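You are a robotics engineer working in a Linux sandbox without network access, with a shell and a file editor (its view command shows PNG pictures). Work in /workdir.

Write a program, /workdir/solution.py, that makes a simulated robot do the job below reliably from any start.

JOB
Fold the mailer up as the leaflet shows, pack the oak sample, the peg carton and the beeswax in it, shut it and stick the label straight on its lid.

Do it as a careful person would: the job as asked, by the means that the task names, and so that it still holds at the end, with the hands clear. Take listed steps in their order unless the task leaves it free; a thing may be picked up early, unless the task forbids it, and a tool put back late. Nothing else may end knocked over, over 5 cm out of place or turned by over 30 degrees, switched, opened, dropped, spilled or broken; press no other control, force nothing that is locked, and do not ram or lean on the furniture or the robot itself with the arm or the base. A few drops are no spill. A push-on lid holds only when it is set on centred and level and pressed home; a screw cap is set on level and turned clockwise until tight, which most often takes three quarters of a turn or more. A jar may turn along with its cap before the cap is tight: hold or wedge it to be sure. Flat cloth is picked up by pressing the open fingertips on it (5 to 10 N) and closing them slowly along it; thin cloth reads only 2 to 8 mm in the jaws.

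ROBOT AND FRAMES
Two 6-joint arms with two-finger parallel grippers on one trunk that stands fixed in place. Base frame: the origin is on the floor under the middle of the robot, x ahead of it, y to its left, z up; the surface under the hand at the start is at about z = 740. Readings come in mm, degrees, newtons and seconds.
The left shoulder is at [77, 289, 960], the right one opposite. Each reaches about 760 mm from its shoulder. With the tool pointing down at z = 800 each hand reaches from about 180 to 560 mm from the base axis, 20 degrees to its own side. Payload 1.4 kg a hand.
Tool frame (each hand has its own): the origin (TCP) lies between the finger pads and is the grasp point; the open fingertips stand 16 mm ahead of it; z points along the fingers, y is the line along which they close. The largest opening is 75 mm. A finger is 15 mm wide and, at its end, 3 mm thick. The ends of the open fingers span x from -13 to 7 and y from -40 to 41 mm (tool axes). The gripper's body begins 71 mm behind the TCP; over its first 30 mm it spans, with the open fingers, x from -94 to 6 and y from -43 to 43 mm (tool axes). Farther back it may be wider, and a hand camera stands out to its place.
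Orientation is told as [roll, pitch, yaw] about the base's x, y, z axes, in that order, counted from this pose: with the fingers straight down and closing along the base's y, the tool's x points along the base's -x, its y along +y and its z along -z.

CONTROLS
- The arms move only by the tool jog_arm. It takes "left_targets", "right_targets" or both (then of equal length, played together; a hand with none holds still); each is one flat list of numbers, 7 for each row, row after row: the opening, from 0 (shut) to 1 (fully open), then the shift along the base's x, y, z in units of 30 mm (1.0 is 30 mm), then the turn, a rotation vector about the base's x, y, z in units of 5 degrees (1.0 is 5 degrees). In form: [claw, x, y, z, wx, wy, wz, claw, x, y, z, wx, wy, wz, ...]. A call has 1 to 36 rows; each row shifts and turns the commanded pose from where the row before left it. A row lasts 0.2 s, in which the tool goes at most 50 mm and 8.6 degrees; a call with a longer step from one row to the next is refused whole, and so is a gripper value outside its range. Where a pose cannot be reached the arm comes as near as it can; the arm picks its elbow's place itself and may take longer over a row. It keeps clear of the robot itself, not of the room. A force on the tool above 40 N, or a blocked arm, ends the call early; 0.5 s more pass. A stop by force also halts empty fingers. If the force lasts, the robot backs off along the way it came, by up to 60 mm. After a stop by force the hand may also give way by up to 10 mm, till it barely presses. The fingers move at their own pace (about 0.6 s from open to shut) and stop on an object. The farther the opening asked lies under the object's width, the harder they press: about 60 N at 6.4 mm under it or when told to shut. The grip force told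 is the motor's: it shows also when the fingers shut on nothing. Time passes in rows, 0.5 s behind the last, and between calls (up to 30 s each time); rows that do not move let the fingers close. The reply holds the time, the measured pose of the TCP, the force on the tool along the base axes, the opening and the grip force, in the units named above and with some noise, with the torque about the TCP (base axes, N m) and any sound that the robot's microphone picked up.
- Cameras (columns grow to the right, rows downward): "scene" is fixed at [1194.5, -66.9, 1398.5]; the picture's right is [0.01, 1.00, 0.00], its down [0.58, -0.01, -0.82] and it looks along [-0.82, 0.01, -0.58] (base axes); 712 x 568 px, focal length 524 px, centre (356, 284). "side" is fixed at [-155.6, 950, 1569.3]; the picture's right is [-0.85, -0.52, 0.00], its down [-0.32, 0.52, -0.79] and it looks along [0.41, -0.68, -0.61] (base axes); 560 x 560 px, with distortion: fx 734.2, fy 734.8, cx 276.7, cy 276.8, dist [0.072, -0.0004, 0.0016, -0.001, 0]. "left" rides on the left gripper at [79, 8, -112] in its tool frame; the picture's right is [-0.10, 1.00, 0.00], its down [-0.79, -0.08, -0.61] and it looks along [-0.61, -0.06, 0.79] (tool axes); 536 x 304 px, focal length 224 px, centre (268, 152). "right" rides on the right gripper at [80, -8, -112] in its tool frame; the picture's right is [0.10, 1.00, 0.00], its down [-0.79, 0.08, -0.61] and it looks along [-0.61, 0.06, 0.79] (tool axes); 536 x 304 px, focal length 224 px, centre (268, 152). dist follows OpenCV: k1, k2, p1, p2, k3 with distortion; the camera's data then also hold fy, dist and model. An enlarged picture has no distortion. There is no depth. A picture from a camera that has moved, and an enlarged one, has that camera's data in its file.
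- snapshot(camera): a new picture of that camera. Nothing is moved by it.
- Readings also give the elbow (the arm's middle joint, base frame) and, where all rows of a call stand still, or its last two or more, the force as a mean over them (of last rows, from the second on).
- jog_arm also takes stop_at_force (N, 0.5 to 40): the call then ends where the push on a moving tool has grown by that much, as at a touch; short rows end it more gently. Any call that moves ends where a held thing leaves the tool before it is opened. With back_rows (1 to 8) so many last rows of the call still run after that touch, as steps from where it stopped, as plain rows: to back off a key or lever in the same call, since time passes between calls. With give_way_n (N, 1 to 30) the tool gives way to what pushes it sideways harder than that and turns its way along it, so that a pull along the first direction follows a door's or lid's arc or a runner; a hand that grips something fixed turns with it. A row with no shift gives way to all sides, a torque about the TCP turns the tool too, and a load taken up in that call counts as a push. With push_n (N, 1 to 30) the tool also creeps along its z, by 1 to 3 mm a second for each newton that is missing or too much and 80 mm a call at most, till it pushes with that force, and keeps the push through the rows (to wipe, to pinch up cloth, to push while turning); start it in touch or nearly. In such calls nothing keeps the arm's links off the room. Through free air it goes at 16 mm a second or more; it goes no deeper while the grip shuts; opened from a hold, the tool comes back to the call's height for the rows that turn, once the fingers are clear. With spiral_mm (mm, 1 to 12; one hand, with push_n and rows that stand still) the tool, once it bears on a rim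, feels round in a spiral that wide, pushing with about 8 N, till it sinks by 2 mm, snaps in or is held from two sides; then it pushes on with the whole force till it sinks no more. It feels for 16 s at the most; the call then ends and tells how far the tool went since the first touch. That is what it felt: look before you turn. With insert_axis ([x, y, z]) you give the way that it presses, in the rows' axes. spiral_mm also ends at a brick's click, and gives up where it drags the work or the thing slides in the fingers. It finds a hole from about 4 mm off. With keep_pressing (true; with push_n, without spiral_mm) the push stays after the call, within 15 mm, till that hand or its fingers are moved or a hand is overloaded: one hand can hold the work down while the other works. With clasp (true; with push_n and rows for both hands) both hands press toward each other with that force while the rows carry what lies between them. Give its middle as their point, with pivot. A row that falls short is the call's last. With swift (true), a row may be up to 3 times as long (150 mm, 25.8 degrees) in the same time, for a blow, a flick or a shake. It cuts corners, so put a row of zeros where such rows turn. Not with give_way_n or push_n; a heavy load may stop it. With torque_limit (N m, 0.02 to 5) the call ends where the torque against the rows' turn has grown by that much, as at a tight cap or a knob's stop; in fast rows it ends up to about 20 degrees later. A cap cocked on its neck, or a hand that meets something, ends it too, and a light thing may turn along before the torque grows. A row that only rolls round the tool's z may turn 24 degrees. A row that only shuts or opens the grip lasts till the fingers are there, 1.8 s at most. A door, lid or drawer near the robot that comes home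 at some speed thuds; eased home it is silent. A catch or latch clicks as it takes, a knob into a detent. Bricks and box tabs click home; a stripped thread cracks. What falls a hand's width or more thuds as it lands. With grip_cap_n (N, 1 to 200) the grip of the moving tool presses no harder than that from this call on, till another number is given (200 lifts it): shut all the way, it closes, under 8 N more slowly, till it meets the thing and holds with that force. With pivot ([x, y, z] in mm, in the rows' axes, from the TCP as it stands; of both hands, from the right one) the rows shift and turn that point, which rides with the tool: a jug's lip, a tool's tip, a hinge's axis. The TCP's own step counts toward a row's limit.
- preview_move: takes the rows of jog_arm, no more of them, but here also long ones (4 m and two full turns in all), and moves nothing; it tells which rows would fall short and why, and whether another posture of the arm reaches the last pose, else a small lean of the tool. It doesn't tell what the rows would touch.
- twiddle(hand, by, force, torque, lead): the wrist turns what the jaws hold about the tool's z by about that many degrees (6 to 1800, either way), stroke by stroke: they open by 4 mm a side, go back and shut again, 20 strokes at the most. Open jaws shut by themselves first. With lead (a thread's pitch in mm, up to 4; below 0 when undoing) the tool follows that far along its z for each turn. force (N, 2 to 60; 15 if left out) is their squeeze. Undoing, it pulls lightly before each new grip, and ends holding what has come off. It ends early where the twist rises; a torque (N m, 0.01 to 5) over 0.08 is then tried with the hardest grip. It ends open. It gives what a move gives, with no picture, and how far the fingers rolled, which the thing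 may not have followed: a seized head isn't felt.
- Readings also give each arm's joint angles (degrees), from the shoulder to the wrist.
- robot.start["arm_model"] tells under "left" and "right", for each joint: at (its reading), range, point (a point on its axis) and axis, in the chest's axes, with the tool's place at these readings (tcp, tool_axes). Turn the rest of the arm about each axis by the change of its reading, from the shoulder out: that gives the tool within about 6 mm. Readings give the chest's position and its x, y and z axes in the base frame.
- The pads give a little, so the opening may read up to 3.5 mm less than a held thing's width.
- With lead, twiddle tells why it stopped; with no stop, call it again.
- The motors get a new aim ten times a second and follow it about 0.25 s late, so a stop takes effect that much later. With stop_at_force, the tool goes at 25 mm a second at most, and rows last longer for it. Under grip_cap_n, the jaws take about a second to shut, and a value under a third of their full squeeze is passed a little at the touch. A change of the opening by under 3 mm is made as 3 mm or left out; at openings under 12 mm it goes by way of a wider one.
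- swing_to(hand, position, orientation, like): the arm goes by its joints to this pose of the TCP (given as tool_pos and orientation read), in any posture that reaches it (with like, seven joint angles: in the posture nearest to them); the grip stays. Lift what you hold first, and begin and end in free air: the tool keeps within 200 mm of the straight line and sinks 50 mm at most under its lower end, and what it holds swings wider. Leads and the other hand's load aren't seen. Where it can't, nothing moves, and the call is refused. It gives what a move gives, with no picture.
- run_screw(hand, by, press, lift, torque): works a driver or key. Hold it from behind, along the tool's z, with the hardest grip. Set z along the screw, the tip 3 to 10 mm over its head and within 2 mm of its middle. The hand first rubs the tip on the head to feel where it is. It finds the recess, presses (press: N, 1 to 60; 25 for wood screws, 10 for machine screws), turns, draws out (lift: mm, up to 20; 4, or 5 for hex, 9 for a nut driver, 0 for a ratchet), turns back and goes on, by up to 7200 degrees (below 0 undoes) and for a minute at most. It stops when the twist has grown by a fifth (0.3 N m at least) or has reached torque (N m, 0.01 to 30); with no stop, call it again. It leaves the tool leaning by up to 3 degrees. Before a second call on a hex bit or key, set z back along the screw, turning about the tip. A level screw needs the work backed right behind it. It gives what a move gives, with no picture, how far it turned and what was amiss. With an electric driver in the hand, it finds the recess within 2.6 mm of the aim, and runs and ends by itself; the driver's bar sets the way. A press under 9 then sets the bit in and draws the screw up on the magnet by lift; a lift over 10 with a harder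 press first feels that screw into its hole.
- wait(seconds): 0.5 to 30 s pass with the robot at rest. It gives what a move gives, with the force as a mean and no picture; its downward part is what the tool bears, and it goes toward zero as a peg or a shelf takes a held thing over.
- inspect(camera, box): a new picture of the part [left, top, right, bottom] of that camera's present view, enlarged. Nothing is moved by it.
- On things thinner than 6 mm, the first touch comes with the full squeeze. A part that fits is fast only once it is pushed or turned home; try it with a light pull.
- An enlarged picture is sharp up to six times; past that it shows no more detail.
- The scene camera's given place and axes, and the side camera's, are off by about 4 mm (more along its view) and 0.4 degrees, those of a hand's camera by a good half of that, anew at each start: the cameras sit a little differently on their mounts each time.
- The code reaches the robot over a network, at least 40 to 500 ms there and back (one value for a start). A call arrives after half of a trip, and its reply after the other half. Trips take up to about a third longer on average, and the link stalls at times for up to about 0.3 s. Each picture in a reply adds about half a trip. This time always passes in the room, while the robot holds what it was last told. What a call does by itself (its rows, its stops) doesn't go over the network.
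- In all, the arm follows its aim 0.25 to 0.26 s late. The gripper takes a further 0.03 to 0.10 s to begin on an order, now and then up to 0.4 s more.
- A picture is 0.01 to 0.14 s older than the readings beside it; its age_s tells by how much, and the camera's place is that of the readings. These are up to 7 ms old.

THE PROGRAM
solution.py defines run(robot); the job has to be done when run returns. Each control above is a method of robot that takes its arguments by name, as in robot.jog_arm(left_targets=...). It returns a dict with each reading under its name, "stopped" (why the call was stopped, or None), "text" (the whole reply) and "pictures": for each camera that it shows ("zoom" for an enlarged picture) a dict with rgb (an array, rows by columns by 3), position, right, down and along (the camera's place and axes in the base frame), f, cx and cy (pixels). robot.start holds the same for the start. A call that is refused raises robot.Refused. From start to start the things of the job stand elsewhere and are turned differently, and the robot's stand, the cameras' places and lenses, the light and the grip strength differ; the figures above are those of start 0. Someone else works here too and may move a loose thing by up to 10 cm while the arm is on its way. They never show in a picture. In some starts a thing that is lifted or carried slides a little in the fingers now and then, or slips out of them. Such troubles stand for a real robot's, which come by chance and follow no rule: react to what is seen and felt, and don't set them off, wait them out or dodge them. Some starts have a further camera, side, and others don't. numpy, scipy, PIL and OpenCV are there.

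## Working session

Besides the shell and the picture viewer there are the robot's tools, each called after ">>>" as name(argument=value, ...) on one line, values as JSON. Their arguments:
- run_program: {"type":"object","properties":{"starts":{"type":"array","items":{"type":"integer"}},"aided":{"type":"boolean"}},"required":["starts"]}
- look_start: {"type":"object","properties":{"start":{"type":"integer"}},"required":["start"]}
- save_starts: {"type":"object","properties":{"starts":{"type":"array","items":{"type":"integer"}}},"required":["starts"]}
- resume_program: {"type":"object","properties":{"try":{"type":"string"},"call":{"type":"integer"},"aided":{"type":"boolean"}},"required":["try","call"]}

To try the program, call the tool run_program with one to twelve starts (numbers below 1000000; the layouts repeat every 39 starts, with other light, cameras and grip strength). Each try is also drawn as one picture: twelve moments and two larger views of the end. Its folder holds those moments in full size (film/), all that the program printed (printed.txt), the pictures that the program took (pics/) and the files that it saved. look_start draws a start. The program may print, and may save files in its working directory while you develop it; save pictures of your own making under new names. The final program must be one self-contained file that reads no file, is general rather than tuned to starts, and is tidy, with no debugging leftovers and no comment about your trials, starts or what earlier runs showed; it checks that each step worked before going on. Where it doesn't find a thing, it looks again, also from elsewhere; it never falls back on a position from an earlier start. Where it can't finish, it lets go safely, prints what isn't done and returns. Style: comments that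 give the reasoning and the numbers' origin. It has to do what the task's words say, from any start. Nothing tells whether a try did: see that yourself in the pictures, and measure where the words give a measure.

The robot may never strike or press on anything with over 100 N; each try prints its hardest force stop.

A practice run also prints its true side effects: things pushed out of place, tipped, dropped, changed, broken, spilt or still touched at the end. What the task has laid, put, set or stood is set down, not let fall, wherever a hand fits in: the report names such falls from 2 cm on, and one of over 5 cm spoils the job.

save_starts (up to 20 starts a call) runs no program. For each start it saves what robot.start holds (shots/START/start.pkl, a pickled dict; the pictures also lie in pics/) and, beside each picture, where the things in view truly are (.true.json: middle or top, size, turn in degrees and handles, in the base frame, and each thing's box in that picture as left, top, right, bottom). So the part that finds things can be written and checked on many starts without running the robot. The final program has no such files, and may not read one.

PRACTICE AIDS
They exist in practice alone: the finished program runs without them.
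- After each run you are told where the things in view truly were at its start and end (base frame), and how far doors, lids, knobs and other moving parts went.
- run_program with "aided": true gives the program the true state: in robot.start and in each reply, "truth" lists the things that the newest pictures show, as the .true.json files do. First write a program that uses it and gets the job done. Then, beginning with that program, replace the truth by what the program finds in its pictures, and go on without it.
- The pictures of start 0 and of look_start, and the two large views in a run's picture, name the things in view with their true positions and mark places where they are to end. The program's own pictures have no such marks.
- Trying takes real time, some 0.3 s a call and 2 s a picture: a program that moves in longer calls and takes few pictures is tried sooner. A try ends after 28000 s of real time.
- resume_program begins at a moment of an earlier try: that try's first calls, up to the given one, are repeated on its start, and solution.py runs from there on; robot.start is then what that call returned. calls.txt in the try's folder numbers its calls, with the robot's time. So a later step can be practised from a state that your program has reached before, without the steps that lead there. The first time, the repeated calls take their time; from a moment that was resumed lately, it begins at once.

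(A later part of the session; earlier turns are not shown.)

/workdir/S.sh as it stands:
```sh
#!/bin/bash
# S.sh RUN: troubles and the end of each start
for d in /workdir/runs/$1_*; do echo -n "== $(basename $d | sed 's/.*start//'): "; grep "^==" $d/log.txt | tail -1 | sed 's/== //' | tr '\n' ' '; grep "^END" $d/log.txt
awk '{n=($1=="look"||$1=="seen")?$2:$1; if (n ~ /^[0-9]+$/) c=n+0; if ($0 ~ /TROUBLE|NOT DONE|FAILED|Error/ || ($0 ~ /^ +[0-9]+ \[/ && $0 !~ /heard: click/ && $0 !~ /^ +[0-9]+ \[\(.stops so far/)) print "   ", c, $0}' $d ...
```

>>> run_program(starts=[83,86,90,95,96,105,110,112,113,114,115,116], aided=true)

```text
start 83: the program ran to its end; ended at 1064 s after 671 calls; force stops 0; side effects: none; picture: runs/067_start83/film.png
truly, at the start (base frame, mm): mailer middle [271.0, 93.0, 741.0], turned -94.0 degrees; oak sample middle [461.0, 371.0, 748.0], turned -39.0 degrees; mailer inside top [275.0, 93.0, 743.0], turned -94.0 degrees; peg carton middle [351.0, 403.0, 748.0], turned -92.0 degrees; beeswax middle [337.0, 497.0, 748.0], turned -69.0 degrees; label middle [397.0, -247.0, 815.0], turned -119.0 degrees; mailer right outer wall middle [263.0, -35.0, 741.0], turned to -0.0 degrees (shut 90.0, open 0.0); mailer right wall top middle [261.0, -72.0, 741.0], turned to 0.0 degrees (shut 90.0, open 0.0); mailer right back ear middle [356.0, -29.0, 741.0], turned to 0.0 degrees (shut 90.0, open 0.0); mailer right inner wall middle [259.0, -109.0, 741.0], turned to 0.0 degrees (shut 90.0, open 0.0); mailer right front ear middle [172.0, -17.0, 741.0], turned to -0.0 degrees (shut 90.0, open 0.0); mailer back wall middle [365.0, 87.0, 741.0], turned to -0.0 degrees (shut 90.0, open 0.0); mailer front wall middle [178.0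, 99.0, 741.0], turned to -0.0 degrees (shut 90.0, open 0.0); mailer right lid wing middle [450.0, -26.0, 741.0], turned to 0.0 degrees (shut 90.0, open 0.0); mailer left inner wall middle [284.0, 296.0, 741.0], turned to 0.0 degrees (shut 90.0, open 0.0); mailer lid middle [457.0, 82.0, 741.0], turned to -0.0 degrees (shut 90.0, open 0.0)
truly, at the end (base frame, mm): label middle [395.0, -13.0, 810.0], turned -90.0 degrees; label feeder middle [426.0, -263.0, 777.0], turned -119.0 degrees; mailer right wall top middle [393.0, -84.0, 811.0], turned to 88.8 degrees (shut 90.0, open 0.0); mailer left wall top middle [395.0, 97.0, 811.0], turned to 86.5 degrees (shut 90.0, open 0.0); mailer right outer wall middle [393.0, -87.0, 776.0], turned to 89.6 degrees (shut 90.0, open 0.0); mailer left outer wall middle [395.0, 100.0, 776.0], turned to 89.6 degrees (shut 90.0, open 0.0); mailer right inner wall middle [393.0, -80.0, 777.0], turned to 90.6 degrees (shut 90.0, open 0.0); mailer left inner wall middle [395.0, 93.0, 777.0], turned to 92.9 degrees (shut 90.0, open 0.0); mailer right lid wing middle [394.0, -74.0, 783.0], turned to 93.2 degrees (shut 90.0, open 0.0); mailer lid middle [394.0, 6.0, 808.0], turned to 91.1 degrees (shut 90.0, open 0.0); mailer front wall middle [334.0, 7.0, 776.0], turned to 89.3 degrees (shut 90.0, open 0.0); mailer back wall middle [452.0, 6.0, 776.0], turned to 91.1 degrees (shut 90.0, open 0.0); mailer leaflet middle [674.0, 422.0, 873.0], turned -89.0 degrees
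truly, parts that move: mailer right outer wall turns from 90 (shut) to 0 (open) degrees: -0 at the start, -3.6 to 90.4 on the way, 89.6 at the end; mailer right wall top turns from 90 (shut) to 0 (open) degrees: 0 at the start, -0.9 to 98 on the way, 88.8 at the end; mailer right back ear turns from 90 (shut) to 0 (open) degrees: 0 at the start, 0 to 172 on the way, 89.5 at the end; mailer right inner wall turns from 90 (shut) to 0 (open) degrees: 0 at the start, -0.6 to 108.8 on the way, 90.6 at the end; mailer right front ear turns from 90 (shut) to 0 (open) degrees: -0 at the start, -0 to 172 on the way, 89.5 at the end; mailer back wall turns from 90 (shut) to 0 (open) degrees: -0 at the start, -0.2 to 92.3 on the way, 91.1 at the end; mailer front wall turns from 90 (shut) to 0 (open) degrees: -0 at the start, -1.3 to 92.3 on the way, 89.3 at the end; mailer right lid wing turns from 90 (shut) to 0 (open) degrees: 0 at the start, -0.1 to 172 on the way, 93.2 at the end

start 86: the program ran to its end; ended at 984 s after 624 calls; force stops 1, the hardest at 40 N; side effects: none; picture: runs/067_start86/film.png
truly, at the start (base frame, mm): mailer middle [326.0, 70.0, 741.0], turned -84.0 degrees; oak sample middle [426.0, 302.0, 748.0], turned 86.0 degrees; mailer inside top [330.0, 70.0, 743.0], turned -84.0 degrees; peg carton middle [569.0, 365.0, 748.0], turned 141.0 degrees; beeswax middle [396.0, 436.0, 748.0], turned 162.0 degrees; label middle [351.0, -332.0, 815.0], turned -105.0 degrees; mailer right front ear middle [247.0, -56.0, 741.0], turned to -0.0 degrees (shut 90.0, open 0.0); mailer front wall middle [233.0, 59.0, 741.0], turned to 0.0 degrees (shut 90.0, open 0.0); mailer right outer wall middle [340.0, -57.0, 741.0], turned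 to -0.0 degrees (shut 90.0, open 0.0); mailer right wall top middle [344.0, -95.0, 741.0], turned to 0.0 degrees (shut 90.0, open 0.0); mailer left inner wall middle [303.0, 272.0, 741.0], turned to 0.0 degrees (shut 90.0, open 0.0); mailer right inner wall middle [349.0, -132.0, 741.0], turned to 0.0 degrees (shut 90.0, open 0.0); mailer left wall top middle [307.0, 235.0, 741.0], turned to 0.0 degrees (shut 90.0, open 0.0); mailer right back ear middle [430.0, -35.0, 741.0], turned to 0.0 degrees (shut 90.0, open 0.0); mailer back wall middle [419.0, 80.0, 741.0], turned to -0.0 degrees (shut 90.0, open 0.0); mailer left front ear middle [221.0, 175.0, 741.0], turned to -0.0 degrees (shut 90.0, open 0.0)
truly, at the end (base frame, mm): mailer middle [389.0, 2.0, 741.0], turned -92.0 degrees; label middle [388.0, -18.0, 810.0], turned -93.0 degrees; mailer right wall top middle [386.0, -88.0, 811.0], turned to 86.9 degrees (shut 90.0, open 0.0); mailer left wall top middle [393.0, 92.0, 811.0], turned to 88.2 degrees (shut 90.0, open 0.0); mailer right outer wall middle [386.0, -91.0, 776.0], turned to 89.6 degrees (shut 90.0, open 0.0); mailer right inner wall middle [386.0, -84.0, 777.0], turned to 92.5 degrees (shut 90.0, open 0.0); mailer left outer wall middle [393.0, 96.0, 776.0], turned to 89.6 degrees (shut 90.0, open 0.0); mailer left inner wall middle [393.0, 89.0, 777.0], turned to 91.2 degrees (shut 90.0, open 0.0); mailer left lid wing middle [394.0, 83.0, 783.0], turned to 92.7 degrees (shut 90.0, open 0.0); label feeder middle [383.0, -341.0, 777.0], turned -105.0 degrees; mailer lid middle [390.0, 2.0, 808.0], turned to 91.1 degrees (shut 90.0, open 0.0); mailer front wall middle [330.0, 4.0, 776.0], turned to 89.3 degrees (shut 90.0, open 0.0); mailer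 back wall middle [448.0, 0.0, 776.0], turned to 91.1 degrees (shut 90.0, open 0.0); mailer leaflet middle [759.0, 365.0, 873.0], turned -90.0 degrees
truly, parts that move: mailer right front ear turns from 90 (shut) to 0 (open) degrees: -0 at the start, -0 to 172 on the way, 91 at the end; mailer front wall turns from 90 (shut) to 0 (open) degrees: 0 at the start, -0.8 to 92.3 on the way, 89.3 at the end; mailer right outer wall turns from 90 (shut) to 0 (open) degrees: -0 at the start, -3.1 to 90.4 on the way, 89.6 at the end; mailer right wall top turns from 90 (shut) to 0 (open) degrees: 0 at the start, -0.5 to 98.2 on the way, 86.9 at the end; mailer left inner wall turns from 90 (shut) to 0 (open) degrees: 0 at the start, 0 to 104.4 on the way, 91.2 at the end; mailer right inner wall turns from 90 (shut) to 0 (open) degrees: 0 at the start, -0.2 to 102.7 on the way, 92.5 at the end; mailer left wall top turns from 90 (shut) to 0 (open) degrees: 0 at the start, -0.3 to 98.2 on the way, 88.2 at the end; mailer right back ear turns from 90 (shut) to 0 (open) degrees: 0 at the start, 0 to 172 on the way, 89.5 at the end

start 90: the program ran to its end; ended at 946 s after 634 calls; force stops 0; side effects: care box right front ear is still touched; picture: runs/067_start90/film.png
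truly, at the start (base frame, mm): mailer middle [261.0, -35.0, 741.0], turned -93.0 degrees; oak sample middle [339.0, 271.0, 748.0], turned 152.0 degrees; mailer inside top [265.0, -35.0, 743.0], turned -93.0 degrees; peg carton middle [481.0, 137.0, 748.0], turned 4.0 degrees; beeswax middle [463.0, 258.0, 748.0], turned 60.0 degrees; label middle [379.0, -460.0, 815.0], turned -84.0 degrees; mailer right back ear middle [346.0, -157.0, 741.0], turned to 0.0 degrees (shut 90.0, open 0.0); mailer back wall middle [355.0, -41.0, 741.0], turned to -0.0 degrees (shut 90.0, open 0.0); mailer right outer wall middle [254.0, -163.0, 741.0], turned to -0.0 degrees (shut 90.0, open 0.0); mailer right wall top middle [251.0, -201.0, 741.0], turned to 0.0 degrees (shut 90.0, open 0.0); mailer left wall top middle [271.0, 131.0, 741.0], turned to 0.0 degrees (shut 90.0, open 0.0); mailer left inner wall middle [273.0, 168.0, 741.0], turned to 0.0 degrees (shut 90.0, open 0.0); mailer left outer wall middle [268.0, 93.0, 741.0], turned to -0.0 degrees (shut 90.0, open 0.0); mailer right lid wing middle [440.0, -153.0, 741.0], turned to 0.0 degrees (shut 90.0, open 0.0); mailer left back ear middle [360.0, 76.0, 741.0], turned to 0.0 degrees (shut 90.0, open 0.0); mailer lid middle [446.0, -46.0, 741.0], turned to -0.0 degrees (shut 90.0, open 0.0)
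truly, at the end (base frame, mm): mailer middle [310.0, -175.0, 758.0], turned -52.0 degrees; oak sample middle [339.0, 271.0, 748.0], turned 152.0 degrees; mailer inside top [313.0, -172.0, 758.0], turned -52.0 degrees; peg carton middle [462.0, 352.0, 748.0], turned 0.0 degrees; beeswax middle [464.0, 280.0, 748.0], turned 59.0 degrees; label middle [379.0, -460.0, 815.0], turned -84.0 degrees; mailer right front ear middle [329.0, -290.0, 815.0], turned to 61.2 degrees (shut 90.0, open 0.0); mailer right inner wall middle [425.0, -300.0, 807.0], turned to 60.9 degrees (shut 90.0, open 0.0); mailer right outer wall middle [390.0, -274.0, 765.0], turned to 12.3 degrees (shut 90.0, open 0.0); mailer right wall top middle [414.0, -301.0, 773.0], turned to 12.3 degrees (shut 90.0, open 0.0); mailer left lid wing middle [383.0, 18.0, 769.0], turned to 0.7 degrees (shut 90.0, open 0.0); mailer front wall middle [250.0, -221.0, 803.0], turned to 40.0 degrees (shut 90.0, open 0.0); mailer right back ear middle [425.0, -201.0, 780.0], turned to 86.9 degrees (shut 90.0, open 0.0); mailer left back ear middle [312.0, -55.0, 780.0], turned to 81.4 degrees (shut 90.0, open 0.0); label feeder middle [412.0, -457.0, 777.0], turned -84.0 degrees; mailer back wall middle [379.0, -121.0, 757.0], turned to 42.6 degrees (shut 90.0, open 0.0)
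truly, parts that move: mailer right back ear turns from 90 (shut) to 0 (open) degrees: 0 at the start, 0 to 172 on the way, 86.9 at the end; mailer back wall turns from 90 (shut) to 0 (open) degrees: -0 at the start, -0.2 to 92.3 on the way, 42.6 at the end; mailer right outer wall turns from 90 (shut) to 0 (open) degrees: -0 at the start, -29.4 to 91.1 on the way, 12.3 at the end; mailer right wall top turns from 90 (shut) to 0 (open) degrees: 0 at the start, -6.1 to 67.9 on the way, 12.3 at the end; mailer left wall top turns from 90 (shut) to 0 (open) degrees: 0 at the start, -0.6 to 8.6 on the way, 0.5 at the end; mailer left inner wall turns from 90 (shut) to 0 (open) degrees: 0 at the start, -0.3 to 7.7 on the way, 0.6 at the end; mailer left outer wall turns from 90 (shut) to 0 (open) degrees: -0 at the start, -6.3 to 48.5 on the way, 1.9 at the end; mailer right lid wing turns from 90 (shut) to 0 (open) degrees: 0 at the start, 0 to 1.4 on the way, 1 at the end

start 95: the program ran to its end; ended at 764 s after 486 calls; force stops 0; side effects: none; picture: runs/067_start95/film.png
truly, at the start (base frame, mm): mailer middle [422.0, 64.0, 741.0], turned -92.0 degrees; oak sample middle [657.0, 313.0, 748.0], turned -9.0 degrees; mailer inside top [426.0, 64.0, 743.0], turned -92.0 degrees; peg carton middle [612.0, 409.0, 748.0], turned 5.0 degrees; beeswax middle [412.0, 384.0, 748.0], turned -107.0 degrees; label middle [576.0, -281.0, 815.0], turned -121.0 degrees; mailer right front ear middle [326.0, -49.0, 741.0], turned to -0.0 degrees (shut 90.0, open 0.0); mailer front wall middle [329.0, 67.0, 741.0], turned to -0.0 degrees (shut 90.0, open 0.0); mailer right outer wall middle [418.0, -64.0, 741.0], turned to -0.0 degrees (shut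 90.0, open 0.0); mailer right wall top middle [417.0, -102.0, 741.0], turned to 0.0 degrees (shut 90.0, open 0.0); mailer right inner wall middle [415.0, -139.0, 741.0], turned to 0.0 degrees (shut 90.0, open 0.0); mailer left front ear middle [334.0, 183.0, 741.0], turned to -0.0 degrees (shut 90.0, open 0.0); mailer right back ear middle [510.0, -55.0, 741.0], turned to 0.0 degrees (shut 90.0, open 0.0); mailer back wall middle [516.0, 61.0, 741.0], turned to -0.0 degrees (shut 90.0, open 0.0); mailer left outer wall middle [426.0, 192.0, 741.0], turned to -0.0 degrees (shut 90.0, open 0.0); mailer left wall top middle [428.0, 230.0, 741.0], turned to 0.0 degrees (shut 90.0, open 0.0)
truly, at the end (base frame, mm): mailer middle [316.0, 75.0, 765.0], turned -87.0 degrees; oak sample middle [657.0, 313.0, 748.0], turned -9.0 degrees; mailer inside top [320.0, 75.0, 765.0], turned -87.0 degrees; peg carton middle [612.0, 409.0, 748.0], turned 5.0 degrees; beeswax middle [412.0, 384.0, 748.0], turned -107.0 degrees; label middle [576.0, -281.0, 815.0], turned -121.0 degrees; mailer left inner wall middle [319.0, 273.0, 798.0], turned to 0.8 degrees (shut 90.0, open 0.0); mailer left wall top middle [316.0, 237.0, 786.0], turned to 0.8 degrees (shut 90.0, open 0.0); mailer right wall top middle [347.0, -61.0, 817.0], turned to 44.1 degrees (shut 90.0, open 0.0); mailer left outer wall middle [313.0, 201.0, 775.0], turned to 18.3 degrees (shut 90.0, open 0.0); mailer right inner wall middle [352.0, -30.0, 832.0], turned to 63.1 degrees (shut 90.0, open 0.0); mailer right outer wall middle [334.0, -40.0, 789.0], turned to 49.7 degrees (shut 90.0, open 0.0); mailer left front ear middle [272.0, 165.0, 829.0], turned to 84.3 degrees (shut 90.0, open 0.0); mailer right front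 ear middle [283.0, -17.0, 829.0], turned to 89.7 degrees (shut 90.0, open 0.0); mailer left back ear middle [388.0, 181.0, 774.0], turned to 61.8 degrees (shut 90.0, open 0.0); mailer right back ear middle [398.0, -9.0, 777.0], turned to 92.5 degrees (shut 90.0, open 0.0)
truly, parts that move: mailer right front ear turns from 90 (shut) to 0 (open) degrees: -0 at the start, -0 to 172 on the way, 89.7 at the end; mailer front wall turns from 90 (shut) to 0 (open) degrees: -0 at the start, -1.8 to 92.3 on the way, 48.4 at the end; mailer right outer wall turns from 90 (shut) to 0 (open) degrees: -0 at the start, -5.9 to 108.5 on the way, 49.7 at the end; mailer right wall top turns from 90 (shut) to 0 (open) degrees: 0 at the start, -1.5 to 80.8 on the way, 44.1 at the end; mailer right inner wall turns from 90 (shut) to 0 (open) degrees: 0 at the start, -1.3 to 110.5 on the way, 63.1 at the end; mailer left front ear turns from 90 (shut) to 0 (open) degrees: -0 at the start, -0 to 172 on the way, 84.3 at the end; mailer right back ear turns from 90 (shut) to 0 (open) degrees: 0 at the start, 0 to 172 on the way, 92.5 at the end; mailer back wall turns from 90 (shut) to 0 (open) degrees: -0 at the start, -0.2 to 92.3 on the way, 42.7 at the end

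start 96: the program ran to its end; ended at 1094 s after 721 calls; force stops 0; side effects: none; picture: runs/067_start96/film.png
truly, at the start (base frame, mm): mailer middle [303.0, -104.0, 741.0], turned -81.0 degrees; oak sample middle [477.0, 263.0, 748.0], turned 165.0 degrees; mailer inside top [307.0, -103.0, 743.0], turned -81.0 degrees; peg carton middle [382.0, 158.0, 748.0], turned -77.0 degrees; beeswax middle [487.0, 172.0, 748.0], turned 69.0 degrees; label middle [515.0, -392.0, 815.0], turned -53.0 degrees; mailer right outer wall middle [323.0, -230.0, 741.0], turned to -0.0 degrees (shut 90.0, open 0.0); mailer front wall middle [211.0, -119.0, 741.0], turned to -0.0 degrees (shut 90.0, open 0.0); mailer right front ear middle [231.0, -233.0, 741.0], turned to -0.0 degrees (shut 90.0, open 0.0); mailer back wall middle [396.0, -89.0, 741.0], turned to -0.0 degrees (shut 90.0, open 0.0); mailer right wall top middle [329.0, -268.0, 741.0], turned to 0.0 degrees (shut 90.0, open 0.0); mailer right back ear middle [413.0, -204.0, 741.0], turned to 0.0 degrees (shut 90.0, open 0.0); mailer right inner wall middle [335.0, -305.0, 741.0], turned to 0.0 degrees (shut 90.0, open 0.0); mailer left outer wall middle [283.0, 22.0, 741.0], turned to -0.0 degrees (shut 90.0, open 0.0); mailer left front ear middle [194.0, -4.0, 741.0], turned to -0.0 degrees (shut 90.0, open 0.0); mailer left back ear middle [376.0, 25.0, 741.0], turned to 0.0 degrees (shut 90.0, open 0.0)
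truly, at the end (base frame, mm): label middle [402.0, -13.0, 810.0], turned 88.0 degrees; mailer right wall top middle [396.0, -82.0, 811.0], turned to 81.1 degrees (shut 90.0, open 0.0); mailer left wall top middle [400.0, 98.0, 810.0], turned to 93.0 degrees (shut 90.0, open 0.0); mailer right outer wall middle [396.0, -86.0, 776.0], turned to 89.7 degrees (shut 90.0, open 0.0); mailer left outer wall middle [400.0, 101.0, 776.0], turned to 89.6 degrees (shut 90.0, open 0.0); mailer right inner wall middle [396.0, -78.0, 778.0], turned to 98.3 degrees (shut 90.0, open 0.0); mailer left inner wall middle [400.0, 94.0, 776.0], turned to 86.4 degrees (shut 90.0, open 0.0); mailer right lid wing middle [398.0, -73.0, 783.0], turned to 91.9 degrees (shut 90.0, open 0.0); mailer left lid wing middle [401.0, 89.0, 783.0], turned to 92.2 degrees (shut 90.0, open 0.0); mailer lid middle [399.0, 8.0, 808.0], turned to 91.4 degrees (shut 90.0, open 0.0); mailer front wall middle [339.0, 9.0, 776.0], turned to 89.4 degrees (shut 90.0, open 0.0); mailer back wall middle [457.0, 7.0, 776.0], turned to 90.8 degrees (shut 90.0, open 0.0); label feeder middle [541.0, -372.0, 777.0], turned -53.0 degrees; mailer leaflet middle [746.0, 243.0, 873.0], turned -92.0 degrees
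truly, parts that move: mailer right outer wall turns from 90 (shut) to 0 (open) degrees: -0 at the start, -2.1 to 90.4 on the way, 89.7 at the end; mailer front wall turns from 90 (shut) to 0 (open) degrees: -0 at the start, -0.9 to 92.3 on the way, 89.4 at the end; mailer right front ear turns from 90 (shut) to 0 (open) degrees: -0 at the start, -0 to 172 on the way, 90.9 at the end; mailer back wall turns from 90 (shut) to 0 (open) degrees: -0 at the start, -0.2 to 92.3 on the way, 90.8 at the end; mailer right wall top turns from 90 (shut) to 0 (open) degrees: 0 at the start, -0.2 to 98.1 on the way, 81.1 at the end; mailer right back ear turns from 90 (shut) to 0 (open) degrees: 0 at the start, 0 to 172 on the way, 90.1 at the end; mailer right inner wall turns from 90 (shut) to 0 (open) degrees: 0 at the start, -0.1 to 100.8 on the way, 98.3 at the end; mailer left outer wall turns from 90 (shut) to 0 (open) degrees: -0 at the start, -4.7 to 90.4 on the way, 89.6 at the end

start 105: the program ran to its end; ended at 1172 s after 754 calls; force stops 0; side effects: none; picture: runs/067_start105/film.png
truly, at the start (base frame, mm): mailer middle [291.0, 48.0, 741.0], turned -113.0 degrees; oak sample middle [350.0, 464.0, 748.0], turned -171.0 degrees; mailer inside top [295.0, 47.0, 743.0], turned -113.0 degrees; peg carton middle [472.0, 260.0, 748.0], turned 117.0 degrees; beeswax middle [307.0, 375.0, 748.0], turned 157.0 degrees; label middle [378.0, -246.0, 815.0], turned -99.0 degrees; mailer left inner wall middle [371.0, 235.0, 741.0], turned to 0.0 degrees (shut 90.0, open 0.0); mailer left wall top middle [357.0, 201.0, 741.0], turned to 0.0 degrees (shut 90.0, open 0.0); mailer left front ear middle [252.0, 192.0, 741.0], turned to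 -0.0 degrees (shut 90.0, open 0.0); mailer right outer wall middle [240.0, -69.0, 741.0], turned to -0.0 degrees (shut 90.0, open 0.0); mailer left outer wall middle [342.0, 166.0, 741.0], turned to -0.0 degrees (shut 90.0, open 0.0); mailer front wall middle [205.0, 85.0, 741.0], turned to 0.0 degrees (shut 90.0, open 0.0); mailer back wall middle [377.0, 11.0, 741.0], turned to -0.0 degrees (shut 90.0, open 0.0); mailer right front ear middle [160.0, -22.0, 741.0], turned to -0.0 degrees (shut 90.0, open 0.0); mailer right back ear middle [330.0, -95.0, 741.0], turned to 0.0 degrees (shut 90.0, open 0.0); mailer right wall top middle [225.0, -104.0, 741.0], turned to 0.0 degrees (shut 90.0, open 0.0)
truly, at the end (base frame, mm): mailer middle [387.0, 2.0, 741.0], turned -92.0 degrees; label middle [385.0, -21.0, 810.0], turned -92.0 degrees; label feeder middle [411.0, -251.0, 777.0], turned -99.0 degrees; mailer right wall top middle [383.0, -88.0, 811.0], turned to 81.4 degrees (shut 90.0, open 0.0); mailer left wall top middle [391.0, 92.0, 810.0], turned to 91.3 degrees (shut 90.0, open 0.0); mailer right outer wall middle [383.0, -92.0, 776.0], turned to 89.7 degrees (shut 90.0, open 0.0); mailer left outer wall middle [391.0, 95.0, 776.0], turned to 89.6 degrees (shut 90.0, open 0.0); mailer right inner wall middle [384.0, -84.0, 778.0], turned to 97.9 degrees (shut 90.0, open 0.0); mailer right lid wing middle [385.0, -79.0, 783.0], turned to 92.8 degrees (shut 90.0, open 0.0); mailer left inner wall middle [391.0, 88.0, 776.0], turned to 88.1 degrees (shut 90.0, open 0.0); mailer lid middle [387.0, 2.0, 808.0], turned to 91.2 degrees (shut 90.0, open 0.0); mailer front wall middle [328.0, 4.0, 776.0], turned to 89.3 degrees (shut 90.0, open 0.0); mailer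 back wall middle [445.0, 0.0, 776.0], turned to 91.1 degrees (shut 90.0, open 0.0); mailer leaflet middle [700.0, 305.0, 873.0], turned -94.0 degrees
truly, parts that move: mailer left inner wall turns from 90 (shut) to 0 (open) degrees: 0 at the start, -0.3 to 105 on the way, 88.1 at the end; mailer left wall top turns from 90 (shut) to 0 (open) degrees: 0 at the start, -0.6 to 98 on the way, 91.3 at the end; mailer left front ear turns from 90 (shut) to 0 (open) degrees: -0 at the start, -0 to 172 on the way, 89.5 at the end; mailer right outer wall turns from 90 (shut) to 0 (open) degrees: -0 at the start, -4 to 90.4 on the way, 89.7 at the end; mailer left outer wall turns from 90 (shut) to 0 (open) degrees: -0 at the start, -2.9 to 90.4 on the way, 89.6 at the end; mailer front wall turns from 90 (shut) to 0 (open) degrees: 0 at the start, -0.9 to 92.3 on the way, 89.3 at the end; mailer back wall turns from 90 (shut) to 0 (open) degrees: -0 at the start, -0.5 to 92.3 on the way, 91.1 at the end; mailer right front ear turns from 90 (shut) to 0 (open) degrees: -0 at the start, -0 to 172 on the way, 90.9 at the end

start 110: the program ran to its end; ended at 751 s after 469 calls; force stops 0; side effects: none; picture: runs/067_start110/film.png
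truly, at the start (base frame, mm): mailer middle [353.0, -7.0, 741.0], turned -92.0 degrees; oak sample middle [530.0, 212.0, 748.0], turned 17.0 degrees; mailer inside top [357.0, -7.0, 743.0], turned -92.0 degrees; peg carton middle [457.0, 341.0, 748.0], turned 40.0 degrees; beeswax middle [287.0, 333.0, 748.0], turned 145.0 degrees; label middle [359.0, -343.0, 815.0], turned -80.0 degrees; mailer right outer wall middle [349.0, -134.0, 741.0], turned to -0.0 degrees (shut 90.0, open 0.0); mailer right front ear middle [257.0, -120.0, 741.0], turned to -0.0 degrees (shut 90.0, open 0.0); mailer right wall top middle [348.0, -172.0, 741.0], turned to 0.0 degrees (shut 90.0, open 0.0); mailer right inner wall middle [347.0, -210.0, 741.0], turned to 0.0 degrees (shut 90.0, open 0.0); mailer front wall middle [260.0, -4.0, 741.0], turned to 0.0 degrees (shut 90.0, open 0.0); mailer right back ear middle [442.0, -125.0, 741.0], turned to 0.0 degrees (shut 90.0, open 0.0); mailer left inner wall middle [359.0, 196.0, 741.0], turned to 0.0 degrees (shut 90.0, open 0.0); mailer left wall top middle [358.0, 159.0, 741.0], turned to 0.0 degrees (shut 90.0, open 0.0); mailer back wall middle [447.0, -9.0, 741.0], turned to -0.0 degrees (shut 90.0, open 0.0); mailer left outer wall middle [357.0, 121.0, 741.0], turned to -0.0 degrees (shut 90.0, open 0.0)
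truly, at the end (base frame, mm): mailer middle [379.0, -2.0, 760.0], turned -60.0 degrees; oak sample middle [474.0, 455.0, 748.0], turned 1.0 degrees; mailer inside top [382.0, 0.0, 760.0], turned -60.0 degrees; peg carton middle [377.0, 393.0, 748.0], turned -45.0 degrees; beeswax middle [287.0, 333.0, 748.0], turned 145.0 degrees; label middle [359.0, -343.0, 815.0], turned -80.0 degrees; mailer left inner wall middle [288.0, 176.0, 788.0], turned to 0.4 degrees (shut 90.0, open 0.0); mailer right wall top middle [461.0, -109.0, 816.0], turned to 36.5 degrees (shut 90.0, open 0.0); mailer left wall top middle [303.0, 143.0, 778.0], turned to 0.3 degrees (shut 90.0, open 0.0); mailer right inner wall middle [449.0, -79.0, 830.0], turned to 69.8 degrees (shut 90.0, open 0.0); mailer right outer wall middle [443.0, -96.0, 786.0], turned to 53.6 degrees (shut 90.0, open 0.0); mailer left outer wall middle [318.0, 110.0, 768.0], turned to 15.5 degrees (shut 90.0, open 0.0); mailer left front ear middle [296.0, 57.0, 818.0], turned to 85.8 degrees (shut 90.0, open 0.0); mailer right front ear middle [386.0, -100.0, 818.0], turned to 91.6 degrees (shut 90.0, open 0.0); mailer left back ear middle [395.0, 127.0, 775.0], turned to 58.7 degrees (shut 90.0, open 0.0); mailer right back ear middle [489.0, -41.0, 778.0], turned to 92.7 degrees (shut 90.0, open 0.0)
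truly, parts that move: mailer right outer wall turns from 90 (shut) to 0 (open) degrees: -0 at the start, -3.6 to 95 on the way, 53.6 at the end; mailer right front ear turns from 90 (shut) to 0 (open) degrees: -0 at the start, -0 to 172 on the way, 91.6 at the end; mailer right wall top turns from 90 (shut) to 0 (open) degrees: 0 at the start, -0.9 to 74.9 on the way, 36.5 at the end; mailer right inner wall turns from 90 (shut) to 0 (open) degrees: 0 at the start, -0.7 to 119.5 on the way, 69.8 at the end; mailer front wall turns from 90 (shut) to 0 (open) degrees: 0 at the start, -1.1 to 92.3 on the way, 52.8 at the end; mailer right back ear turns from 90 (shut) to 0 (open) degrees: 0 at the start, 0 to 172 on the way, 92.7 at the end; mailer left inner wall turns from 90 (shut) to 0 (open) degrees: 0 at the start, 0 to 7.9 on the way, 0.4 at the end; mailer left wall top turns from 90 (shut) to 0 (open) degrees: 0 at the start, -0.3 to 8.7 on the way, 0.3 at the end

start 112: the program ran to its end; ended at 945 s after 609 calls; force stops 0; side effects: none; picture: runs/067_start112/film.png
truly, at the start (base frame, mm): mailer middle [366.0, 63.0, 741.0], turned -76.0 degrees; oak sample middle [540.0, 313.0, 748.0], turned 170.0 degrees; mailer inside top [370.0, 64.0, 743.0], turned -76.0 degrees; peg carton middle [464.0, 442.0, 748.0], turned 104.0 degrees; beeswax middle [366.0, 399.0, 748.0], turned 145.0 degrees; label middle [344.0, -378.0, 815.0], turned -82.0 degrees; label feeder middle [377.0, -373.0, 777.0], turned -82.0 degrees; mailer left inner wall middle [317.0, 260.0, 741.0], turned to 0.0 degrees (shut 90.0, open 0.0); mailer left wall top middle [326.0, 224.0, 741.0], turned to 0.0 degrees (shut 90.0, open 0.0); mailer left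 outer wall middle [335.0, 187.0, 741.0], turned to -0.0 degrees (shut 90.0, open 0.0); mailer left front ear middle [249.0, 154.0, 741.0], turned to -0.0 degrees (shut 90.0, open 0.0); mailer left back ear middle [428.0, 198.0, 741.0], turned to 0.0 degrees (shut 90.0, open 0.0); mailer right inner wall middle [414.0, -134.0, 741.0], turned to 0.0 degrees (shut 90.0, open 0.0); mailer right wall top middle [405.0, -98.0, 741.0], turned to 0.0 degrees (shut 90.0, open 0.0); mailer front wall middle [275.0, 41.0, 741.0], turned to 0.0 degrees (shut 90.0, open 0.0); mailer right front ear middle [304.0, -72.0, 741.0], turned to -0.0 degrees (shut 90.0, open 0.0)
truly, at the end (base frame, mm): label middle [376.0, -19.0, 810.0], turned -93.0 degrees; mailer right wall top middle [383.0, -93.0, 811.0], turned to 85.7 degrees (shut 90.0, open 0.0); mailer left wall top middle [393.0, 87.0, 811.0], turned to 80.3 degrees (shut 90.0, open 0.0); mailer right outer wall middle [383.0, -97.0, 776.0], turned to 89.6 degrees (shut 90.0, open 0.0); mailer left outer wall middle [393.0, 90.0, 776.0], turned to 89.7 degrees (shut 90.0, open 0.0); mailer right inner wall middle [383.0, -90.0, 777.0], turned to 93.7 degrees (shut 90.0, open 0.0); mailer left inner wall middle [393.0, 83.0, 778.0], turned to 99.0 degrees (shut 90.0, open 0.0); label feeder middle [377.0, -373.0, 777.0], turned -82.0 degrees; mailer lid middle [388.0, -3.0, 808.0], turned to 91.1 degrees (shut 90.0, open 0.0); mailer front wall middle [329.0, 0.0, 776.0], turned to 89.3 degrees (shut 90.0, open 0.0); mailer leaflet middle [767.0, 356.0, 873.0], turned -81.0 degrees
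truly, parts that move: mailer left inner wall turns from 90 (shut) to 0 (open) degrees: 0 at the start, 0 to 103.5 on the way, 99 at the end; mailer left wall top turns from 90 (shut) to 0 (open) degrees: 0 at the start, -0.3 to 97.9 on the way, 80.3 at the end; mailer left outer wall turns from 90 (shut) to 0 (open) degrees: -0 at the start, -2.2 to 90.4 on the way, 89.7 at the end; mailer left front ear turns from 90 (shut) to 0 (open) degrees: -0 at the start, -0 to 172 on the way, 89.5 at the end; mailer left back ear turns from 90 (shut) to 0 (open) degrees: 0 at the start, 0 to 172 on the way, 89.5 at the end; mailer right inner wall turns from 90 (shut) to 0 (open) degrees: 0 at the start, -0.6 to 103.5 on the way, 93.7 at the end; mailer right wall top turns from 90 (shut) to 0 (open) degrees: 0 at the start, -1 to 98.2 on the way, 85.7 at the end; mailer front wall turns from 90 (shut) to 0 (open) degrees: 0 at the start, -0.5 to 92.3 on the way, 89.3 at the end

start 113: the program ran to its end; ended at 1001 s after 619 calls; force stops 0; side effects: none; picture: runs/067_start113/film.png
truly, at the start (base frame, mm): mailer middle [443.0, 48.0, 741.0], turned -108.0 degrees; oak sample middle [484.0, 499.0, 748.0], turned 148.0 degrees; mailer inside top [447.0, 46.0, 743.0], turned -108.0 degrees; peg carton middle [634.0, 257.0, 748.0], turned -2.0 degrees; beeswax middle [370.0, 279.0, 748.0], turned -134.0 degrees; label middle [555.0, -363.0, 815.0], turned -58.0 degrees; mailer right front ear middle [320.0, -35.0, 741.0], turned to -0.0 degrees (shut 90.0, open 0.0); mailer right wall top middle [392.0, -110.0, 741.0], turned to 0.0 degrees (shut 90.0, open 0.0); mailer right outer wall middle [404.0, -74.0, 741.0], turned to -0.0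 degrees (shut 90.0, open 0.0); mailer right inner wall middle [381.0, -146.0, 741.0], turned to 0.0 degrees (shut 90.0, open 0.0); mailer left front ear middle [391.0, 187.0, 741.0], turned to -0.0 degrees (shut 90.0, open 0.0); mailer front wall middle [355.0, 76.0, 741.0], turned to 0.0 degrees (shut 90.0, open 0.0); mailer left wall top middle [494.0, 205.0, 741.0], turned to 0.0 degrees (shut 90.0, open 0.0); mailer left inner wall middle [506.0, 241.0, 741.0], turned to 0.0 degrees (shut 90.0, open 0.0); mailer left outer wall middle [483.0, 169.0, 741.0], turned to -0.0 degrees (shut 90.0, open 0.0); mailer right back ear middle [495.0, -91.0, 741.0], turned to 0.0 degrees (shut 90.0, open 0.0)
truly, at the end (base frame, mm): label middle [425.0, -28.0, 810.0], turned 88.0 degrees; mailer right wall top middle [416.0, -97.0, 811.0], turned to 85.3 degrees (shut 90.0, open 0.0); mailer left wall top middle [421.0, 84.0, 811.0], turned to 80.7 degrees (shut 90.0, open 0.0); mailer right outer wall middle [416.0, -100.0, 776.0], turned to 89.6 degrees (shut 90.0, open 0.0); mailer right inner wall middle [416.0, -93.0, 777.0], turned to 94.1 degrees (shut 90.0, open 0.0); mailer left outer wall middle [422.0, 87.0, 776.0], turned to 89.7 degrees (shut 90.0, open 0.0); mailer left inner wall middle [421.0, 80.0, 778.0], turned to 98.7 degrees (shut 90.0, open 0.0); mailer lid middle [419.0, -6.0, 808.0], turned to 91.5 degrees (shut 90.0, open 0.0); mailer front wall middle [359.0, -5.0, 776.0], turned to 89.4 degrees (shut 90.0, open 0.0); label feeder middle [583.0, -346.0, 777.0], turned -58.0 degrees; mailer leaflet middle [842.0, 367.0, 873.0], turned -89.0 degrees
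truly, parts that move: mailer right front ear turns from 90 (shut) to 0 (open) degrees: -0 at the start, -0 to 172 on the way, 89.6 at the end; mailer right wall top turns from 90 (shut) to 0 (open) degrees: 0 at the start, -1.1 to 98.3 on the way, 85.3 at the end; mailer right outer wall turns from 90 (shut) to 0 (open) degrees: -0 at the start, -4.8 to 90.4 on the way, 89.6 at the end; mailer right inner wall turns from 90 (shut) to 0 (open) degrees: 0 at the start, -0.7 to 101.7 on the way, 94.1 at the end; mailer left front ear turns from 90 (shut) to 0 (open) degrees: -0 at the start, -0 to 172 on the way, 89.5 at the end; mailer front wall turns from 90 (shut) to 0 (open) degrees: 0 at the start, -1.8 to 92.3 on the way, 89.4 at the end; mailer left wall top turns from 90 (shut) to 0 (open) degrees: 0 at the start, -1.5 to 98.3 on the way, 80.7 at the end; mailer left inner wall turns from 90 (shut) to 0 (open) degrees: 0 at the start, -1.1 to 100.9 on the way, 98.7 at the end

start 114: the program ran to its end; ended at 969 s after 631 calls; force stops 0; side effects: none; picture: runs/067_start114/film.png
truly, at the start (base frame, mm): mailer middle [357.0, 104.0, 741.0], turned -159.0 degrees; oak sample middle [445.0, 355.0, 748.0], turned -67.0 degrees; mailer inside top [359.0, 100.0, 743.0], turned -159.0 degrees; peg carton middle [272.0, 295.0, 748.0], turned 155.0 degrees; beeswax middle [404.0, 465.0, 748.0], turned 132.0 degrees; label middle [294.0, -345.0, 815.0], turned -94.0 degrees; mailer right back ear middle [281.0, -24.0, 741.0], turned to 0.0 degrees (shut 90.0, open 0.0); mailer right outer wall middle [238.0, 58.0, 741.0], turned to -0.0 degrees (shut 90.0, open 0.0); mailer right wall top middle [202.0, 45.0, 741.0], turned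 to -0.0 degrees (shut 90.0, open 0.0); mailer right lid wing middle [323.0, -108.0, 741.0], turned to 0.0 degrees (shut 90.0, open 0.0); mailer back wall middle [391.0, 16.0, 741.0], turned to -0.0 degrees (shut 90.0, open 0.0); mailer right inner wall middle [168.0, 32.0, 741.0], turned to -0.0 degrees (shut 90.0, open 0.0); mailer front wall middle [324.0, 191.0, 741.0], turned to 0.0 degrees (shut 90.0, open 0.0); mailer lid middle [423.0, -69.0, 741.0], turned to -0.0 degrees (shut 90.0, open 0.0); mailer right front ear middle [216.0, 149.0, 741.0], turned to -0.0 degrees (shut 90.0, open 0.0); mailer left front ear middle [433.0, 231.0, 741.0], turned to -0.0 degrees (shut 90.0, open 0.0)
truly, at the end (base frame, mm): label middle [381.0, -19.0, 810.0], turned -85.0 degrees; mailer right wall top middle [389.0, -91.0, 811.0], turned to 86.7 degrees (shut 90.0, open 0.0); mailer left wall top middle [373.0, 88.0, 811.0], turned to 87.2 degrees (shut 90.0, open 0.0); mailer right outer wall middle [389.0, -95.0, 776.0], turned to 89.6 degrees (shut 90.0, open 0.0); mailer left outer wall middle [373.0, 92.0, 776.0], turned to 89.6 degrees (shut 90.0, open 0.0); mailer right inner wall middle [388.0, -88.0, 777.0], turned to 92.7 degrees (shut 90.0, open 0.0); mailer right lid wing middle [389.0, -82.0, 783.0], turned to 92.1 degrees (shut 90.0, open 0.0); mailer left inner wall middle [374.0, 85.0, 777.0], turned to 92.2 degrees (shut 90.0, open 0.0); mailer left lid wing middle [375.0, 79.0, 783.0], turned to 93.1 degrees (shut 90.0, open 0.0); label feeder middle [327.0, -348.0, 777.0], turned -94.0 degrees; mailer lid middle [381.0, -1.0, 808.0], turned to 91.1 degrees (shut 90.0, open 0.0); mailer front wall middle [322.0, -7.0, 776.0], turned to 89.3 degrees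 (shut 90.0, open 0.0); mailer back wall middle [439.0, 3.0, 776.0], turned to 91.1 degrees (shut 90.0, open 0.0); mailer leaflet middle [698.0, 356.0, 873.0], turned -87.0 degrees
truly, parts that move: mailer right back ear turns from 90 (shut) to 0 (open) degrees: 0 at the start, 0 to 172 on the way, 89.5 at the end; mailer right outer wall turns from 90 (shut) to 0 (open) degrees: -0 at the start, -4.4 to 90.4 on the way, 89.6 at the end; mailer right wall top turns from 90 (shut) to 0 (open) degrees: -0 at the start, -1 to 98 on the way, 86.7 at the end; mailer right lid wing turns from 90 (shut) to 0 (open) degrees: 0 at the start, 0 to 172 on the way, 92.1 at the end; mailer back wall turns from 90 (shut) to 0 (open) degrees: -0 at the start, -0.3 to 92.3 on the way, 91.1 at the end; mailer right inner wall turns from 90 (shut) to 0 (open) degrees: -0 at the start, -0.8 to 103 on the way, 92.7 at the end; mailer front wall turns from 90 (shut) to 0 (open) degrees: 0 at the start, -1.2 to 92.3 on the way, 89.3 at the end; mailer lid turns from 90 (shut) to 0 (open) degrees: -0 at the start, -61.5 to 91.3 on the way, 91.1 at the end

start 115: the program ran to its end; ended at 1019 s after 600 calls; force stops 0; side effects: none; picture: runs/067_start115/film.png
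truly, at the start (base frame, mm): mailer middle [343.0, -46.0, 741.0], turned -116.0 degrees; oak sample middle [519.0, 358.0, 748.0], turned 151.0 degrees; mailer inside top [346.0, -47.0, 743.0], turned -116.0 degrees; peg carton middle [387.0, 349.0, 748.0], turned -138.0 degrees; beeswax middle [224.0, 333.0, 748.0], turned -176.0 degrees; label middle [269.0, -366.0, 815.0], turned -113.0 degrees; mailer front wall middle [258.0, -5.0, 741.0], turned to 0.0 degrees (shut 90.0, open 0.0); mailer right front ear middle [209.0, -110.0, 741.0], turned to -0.0 degrees (shut 90.0, open 0.0); mailer right outer wall middle [287.0, -161.0, 741.0], turned to -0.0 degrees (shut 90.0, open 0.0); mailer right wall top middle [271.0, -195.0, 741.0], turned to 0.0 degrees (shut 90.0, open 0.0); mailer left front ear middle [310.0, 99.0, 741.0], turned to -0.0 degrees (shut 90.0, open 0.0); mailer back wall middle [427.0, -86.0, 741.0], turned to -0.0 degrees (shut 90.0, open 0.0); mailer left outer wall middle [398.0, 70.0, 741.0], turned to -0.0 degrees (shut 90.0, open 0.0); mailer right back ear middle [375.0, -190.0, 741.0], turned to 0.0 degrees (shut 90.0, open 0.0); mailer right inner wall middle [255.0, -229.0, 741.0], turned to 0.0 degrees (shut 90.0, open 0.0); mailer left wall top middle [414.0, 104.0, 741.0], turned to 0.0 degrees (shut 90.0, open 0.0)
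truly, at the end (base frame, mm): mailer middle [389.0, 15.0, 741.0], turned -95.0 degrees; label middle [381.0, -3.0, 810.0], turned -96.0 degrees; mailer right wall top middle [381.0, -75.0, 811.0], turned to 80.9 degrees (shut 90.0, open 0.0); mailer left wall top middle [397.0, 105.0, 811.0], turned to 86.5 degrees (shut 90.0, open 0.0); mailer right outer wall middle [381.0, -79.0, 776.0], turned to 89.7 degrees (shut 90.0, open 0.0); mailer left outer wall middle [397.0, 108.0, 776.0], turned to 89.6 degrees (shut 90.0, open 0.0); mailer right inner wall middle [381.0, -71.0, 778.0], turned to 98.4 degrees (shut 90.0, open 0.0); mailer left inner wall middle [396.0, 101.0, 777.0], turned to 92.9 degrees (shut 90.0, open 0.0); mailer left lid wing middle [397.0, 94.0, 783.0], turned to 94.1 degrees (shut 90.0, open 0.0); mailer lid middle [389.0, 15.0, 808.0], turned to 91.1 degrees (shut 90.0, open 0.0); label feeder middle [299.0, -379.0, 777.0], turned -113.0 degrees; mailer front wall middle [330.0, 20.0, 776.0], turned to 89.3 degrees (shut 90.0, open 0.0); mailer back wall middle [447.0, 10.0, 776.0], turned to 91.1 degrees (shut 90.0, open 0.0); mailer leaflet middle [709.0, 365.0, 873.0], turned -90.0 degrees
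truly, parts that move: mailer front wall turns from 90 (shut) to 0 (open) degrees: 0 at the start, -1.6 to 92.3 on the way, 89.3 at the end; mailer right front ear turns from 90 (shut) to 0 (open) degrees: -0 at the start, -0 to 172 on the way, 89.5 at the end; mailer right outer wall turns from 90 (shut) to 0 (open) degrees: -0 at the start, -5.9 to 90.4 on the way, 89.7 at the end; mailer right wall top turns from 90 (shut) to 0 (open) degrees: 0 at the start, -1.9 to 97.8 on the way, 80.9 at the end; mailer left front ear turns from 90 (shut) to 0 (open) degrees: -0 at the start, -0 to 172 on the way, 89.5 at the end; mailer back wall turns from 90 (shut) to 0 (open) degrees: -0 at the start, -0.1 to 92.3 on the way, 91.1 at the end; mailer left outer wall turns from 90 (shut) to 0 (open) degrees: -0 at the start, -3 to 90.4 on the way, 89.6 at the end; mailer right back ear turns from 90 (shut) to 0 (open) degrees: 0 at the start, 0 to 172 on the way, 89.5 at the end

start 116: the program ran to its end; ended at 1302 s after 683 calls; force stops 0; side effects: none; picture: runs/067_start116/film.png
truly, at the start (base frame, mm): mailer middle [430.0, -116.0, 741.0], turned -97.0 degrees; oak sample middle [581.0, 258.0, 748.0], turned 1.0 degrees; mailer inside top [434.0, -116.0, 743.0], turned -97.0 degrees; peg carton middle [638.0, 141.0, 748.0], turned 34.0 degrees; beeswax middle [433.0, 278.0, 748.0], turned -47.0 degrees; label middle [490.0, -469.0, 815.0], turned -96.0 degrees; mailer right front ear middle [325.0, -221.0, 741.0], turned to -0.0 degrees (shut 90.0, open 0.0); mailer front wall middle [337.0, -105.0, 741.0], turned to 0.0 degrees (shut 90.0, open 0.0); mailer right outer wall middle [415.0, -243.0, 741.0], turned to -0.0 degrees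 (shut 90.0, open 0.0); mailer right wall top middle [411.0, -281.0, 741.0], turned to 0.0 degrees (shut 90.0, open 0.0); mailer right inner wall middle [406.0, -318.0, 741.0], turned to 0.0 degrees (shut 90.0, open 0.0); mailer right back ear middle [508.0, -242.0, 741.0], turned to 0.0 degrees (shut 90.0, open 0.0); mailer back wall middle [523.0, -127.0, 741.0], turned to -0.0 degrees (shut 90.0, open 0.0); mailer left front ear middle [352.0, 10.0, 741.0], turned to -0.0 degrees (shut 90.0, open 0.0); mailer left outer wall middle [445.0, 11.0, 741.0], turned to -0.0 degrees (shut 90.0, open 0.0); mailer left back ear middle [535.0, -11.0, 741.0], turned to 0.0 degrees (shut 90.0, open 0.0)
truly, at the end (base frame, mm): label middle [406.0, -38.0, 810.0], turned -87.0 degrees; mailer left wall top middle [409.0, 72.0, 811.0], turned to 87.5 degrees (shut 90.0, open 0.0); mailer right wall top middle [414.0, -109.0, 811.0], turned to 79.3 degrees (shut 90.0, open 0.0); mailer left outer wall middle [409.0, 75.0, 776.0], turned to 89.6 degrees (shut 90.0, open 0.0); mailer right outer wall middle [414.0, -112.0, 776.0], turned to 89.7 degrees (shut 90.0, open 0.0); mailer left inner wall middle [409.0, 68.0, 777.0], turned to 91.9 degrees (shut 90.0, open 0.0); mailer right inner wall middle [414.0, -105.0, 778.0], turned to 100.0 degrees (shut 90.0, open 0.0); mailer right lid wing middle [415.0, -98.0, 783.0], turned to 94.7 degrees (shut 90.0, open 0.0); mailer lid middle [412.0, -19.0, 808.0], turned to 91.1 degrees (shut 90.0, open 0.0); mailer front wall middle [352.0, -20.0, 776.0], turned to 89.3 degrees (shut 90.0, open 0.0); mailer back wall middle [470.0, -17.0, 776.0], turned to 91.1 degrees (shut 90.0, open 0.0); label feeder middle [523.0, -472.0, 777.0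], turned -96.0 degrees; mailer leaflet middle [828.0, 230.0, 873.0], turned -90.0 degrees
truly, parts that move: mailer right front ear turns from 90 (shut) to 0 (open) degrees: -0 at the start, -0 to 172 on the way, 89.5 at the end; mailer front wall turns from 90 (shut) to 0 (open) degrees: 0 at the start, -2.1 to 92.3 on the way, 89.3 at the end; mailer right outer wall turns from 90 (shut) to 0 (open) degrees: -0 at the start, -2.2 to 90.4 on the way, 89.7 at the end; mailer right wall top turns from 90 (shut) to 0 (open) degrees: 0 at the start, -0.4 to 87.5 on the way, 79.3 at the end; mailer right inner wall turns from 90 (shut) to 0 (open) degrees: 0 at the start, -0.2 to 109.6 on the way, 100 at the end; mailer right back ear turns from 90 (shut) to 0 (open) degrees: 0 at the start, 0 to 172 on the way, 90.2 at the end; mailer back wall turns from 90 (shut) to 0 (open) degrees: -0 at the start, -0.2 to 92.3 on the way, 91.1 at the end; mailer left front ear turns from 90 (shut) to 0 (open) degrees: -0 at the start, -0 to 172 on the way, 89.5 at the end
```

```bash
cd /workdir && cp -r src bak/src_067 && ./S.sh 067 150 6
```

```text
== 105: stick the label done at call 754 t=1172 END 754 1171.5 cpu 39 wall 2073 MB 221
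 107 107 ["right hand out of reach, approached as far as the arm can: row 15 (row 15: the arm would meet the robot's body; short by 3.0 mm and 6.0 deg
 132 132 ["right hand out of reach, approached as far as the arm can: row 1 (row 1: the arm would meet the robot's body; short by 10.0 mm and 3.0 degr
 132 TROUBLE fold the right front ear a pose is out of reach
 135 135 ["right hand out of reach, approached as far as the arm can: row 1 (row 1: the arm would meet the robot's body; short by 3.0 mm and 7.0 degre
 530 530 ['stopped in row 8 (left hand): the held thing left the tool; the commanded pose is now the measured one', ('stopped in row 8 (left hand)', '
 530 TROUBLE pack stopped in row 8 (left hand): the held thing left the tool; the commanded pose is now the measured one
== 110: crease the front wall done at call 325 t=490 END 469 750.7 cpu 33 wall 1321 MB 304
 425 TROUBLE raise the walls and roll the right side the mailer has been moved
 439 TROUBLE raise the walls and roll the right side the card is not in the jaws
 451 TROUBLE raise the walls and roll the right side the card is not in the jaws
 462 TROUBLE raise the walls and roll the right side the card is not in the jaws
 469 FAILED raise the walls and roll the right side could not raise the walls and roll the right side
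== 112: stick the label done at call 609 t=945 END 609 945.1 cpu 27 wall 1785 MB 242
== 113: stick the label done at call 619 t=1001 END 619 1000.7 cpu 28 wall 1838 MB 265
== 114: stick the label done at call 631 t=969 END 631 969.2 cpu 32 wall 1787 MB 286
== 115: stick the label done at call 600 t=1019 END 600 1019.1 cpu 30 wall 1868 MB 310
== 116: stick the label done at call 683 t=1302 END 683 1302.3 cpu 32 wall 2209 MB 286
 555 TROUBLE fold the left wing the fingertips have slipped off the wall
== 83: stick the label done at call 671 t=1064 END 671 1064.4 cpu 36 wall 1906 MB 273
== 86: stick the label done at call 624 t=984 END 624 984.4 cpu 30 wall 1774 MB 301
 53 53 ['stopped in row 2 (right hand): the force on the tool passed its limit at 40 N (the readings are from after the stop); the commanded pose is n
== 90: crease the front wall done at call 352 t=504 END 634 943.0 cpu 56 wall 1739 MB 258
 468 468 ['stopped in row 3 (right hand): the held thing left the tool; the commanded pose is now the measured one', ('stopped in row 3 (right hand)',
 469 469 ['stopped in row 1 (right hand): the held thing left the tool; the commanded pose is now the measured one', ('stopped in row 1 (right hand)',
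 489 489 ['the right forearm leant on something, up to 33 N', 'hardest press of base, trunk or arm so far: 33 N', ('the right forearm leant on somethi
 490 490 ['the right forearm leant on something, up to 39 N', 'hardest press of base, trunk or arm so far: 39 N', ('the right forearm leant on somethi
 491 491 ['the right forearm leant on something, up to 43 N', 'hardest press of base, trunk or arm so far: 43 N', 'stopped in row 3 (right hand): the 
 491 TROUBLE raise the walls and roll the right side stopped in row 3 (right hand): the arm was blocked (forearm on something outside); the commanded 
== 95: crease the front wall done at call 261 t=391 END 486 763.7 cpu 27 wall 1398 MB 251
 446 TROUBLE raise the walls and roll the right side the mailer has been moved
 459 TROUBLE raise the walls and roll the right side the card is not in the jaws
 469 TROUBLE raise the walls and roll the right side the card is not in the jaws
 479 TROUBLE raise the walls and roll the right side the card is not in the jaws
 486 FAILED raise the walls and roll the right side could not raise the walls and roll the right side
== 96: stick the label done at call 721 t=1094 END 721 1094.1 cpu 33 wall 1904 MB 282
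 467 467 ['stopped in row 6 (left hand): the held thing left the tool; the commanded pose is now the measured one', ('stopped in row 6 (left hand)', '
 467 TROUBLE pack stopped in row 6 (left hand): the held thing left the tool; the commanded pose is now the measured one
```

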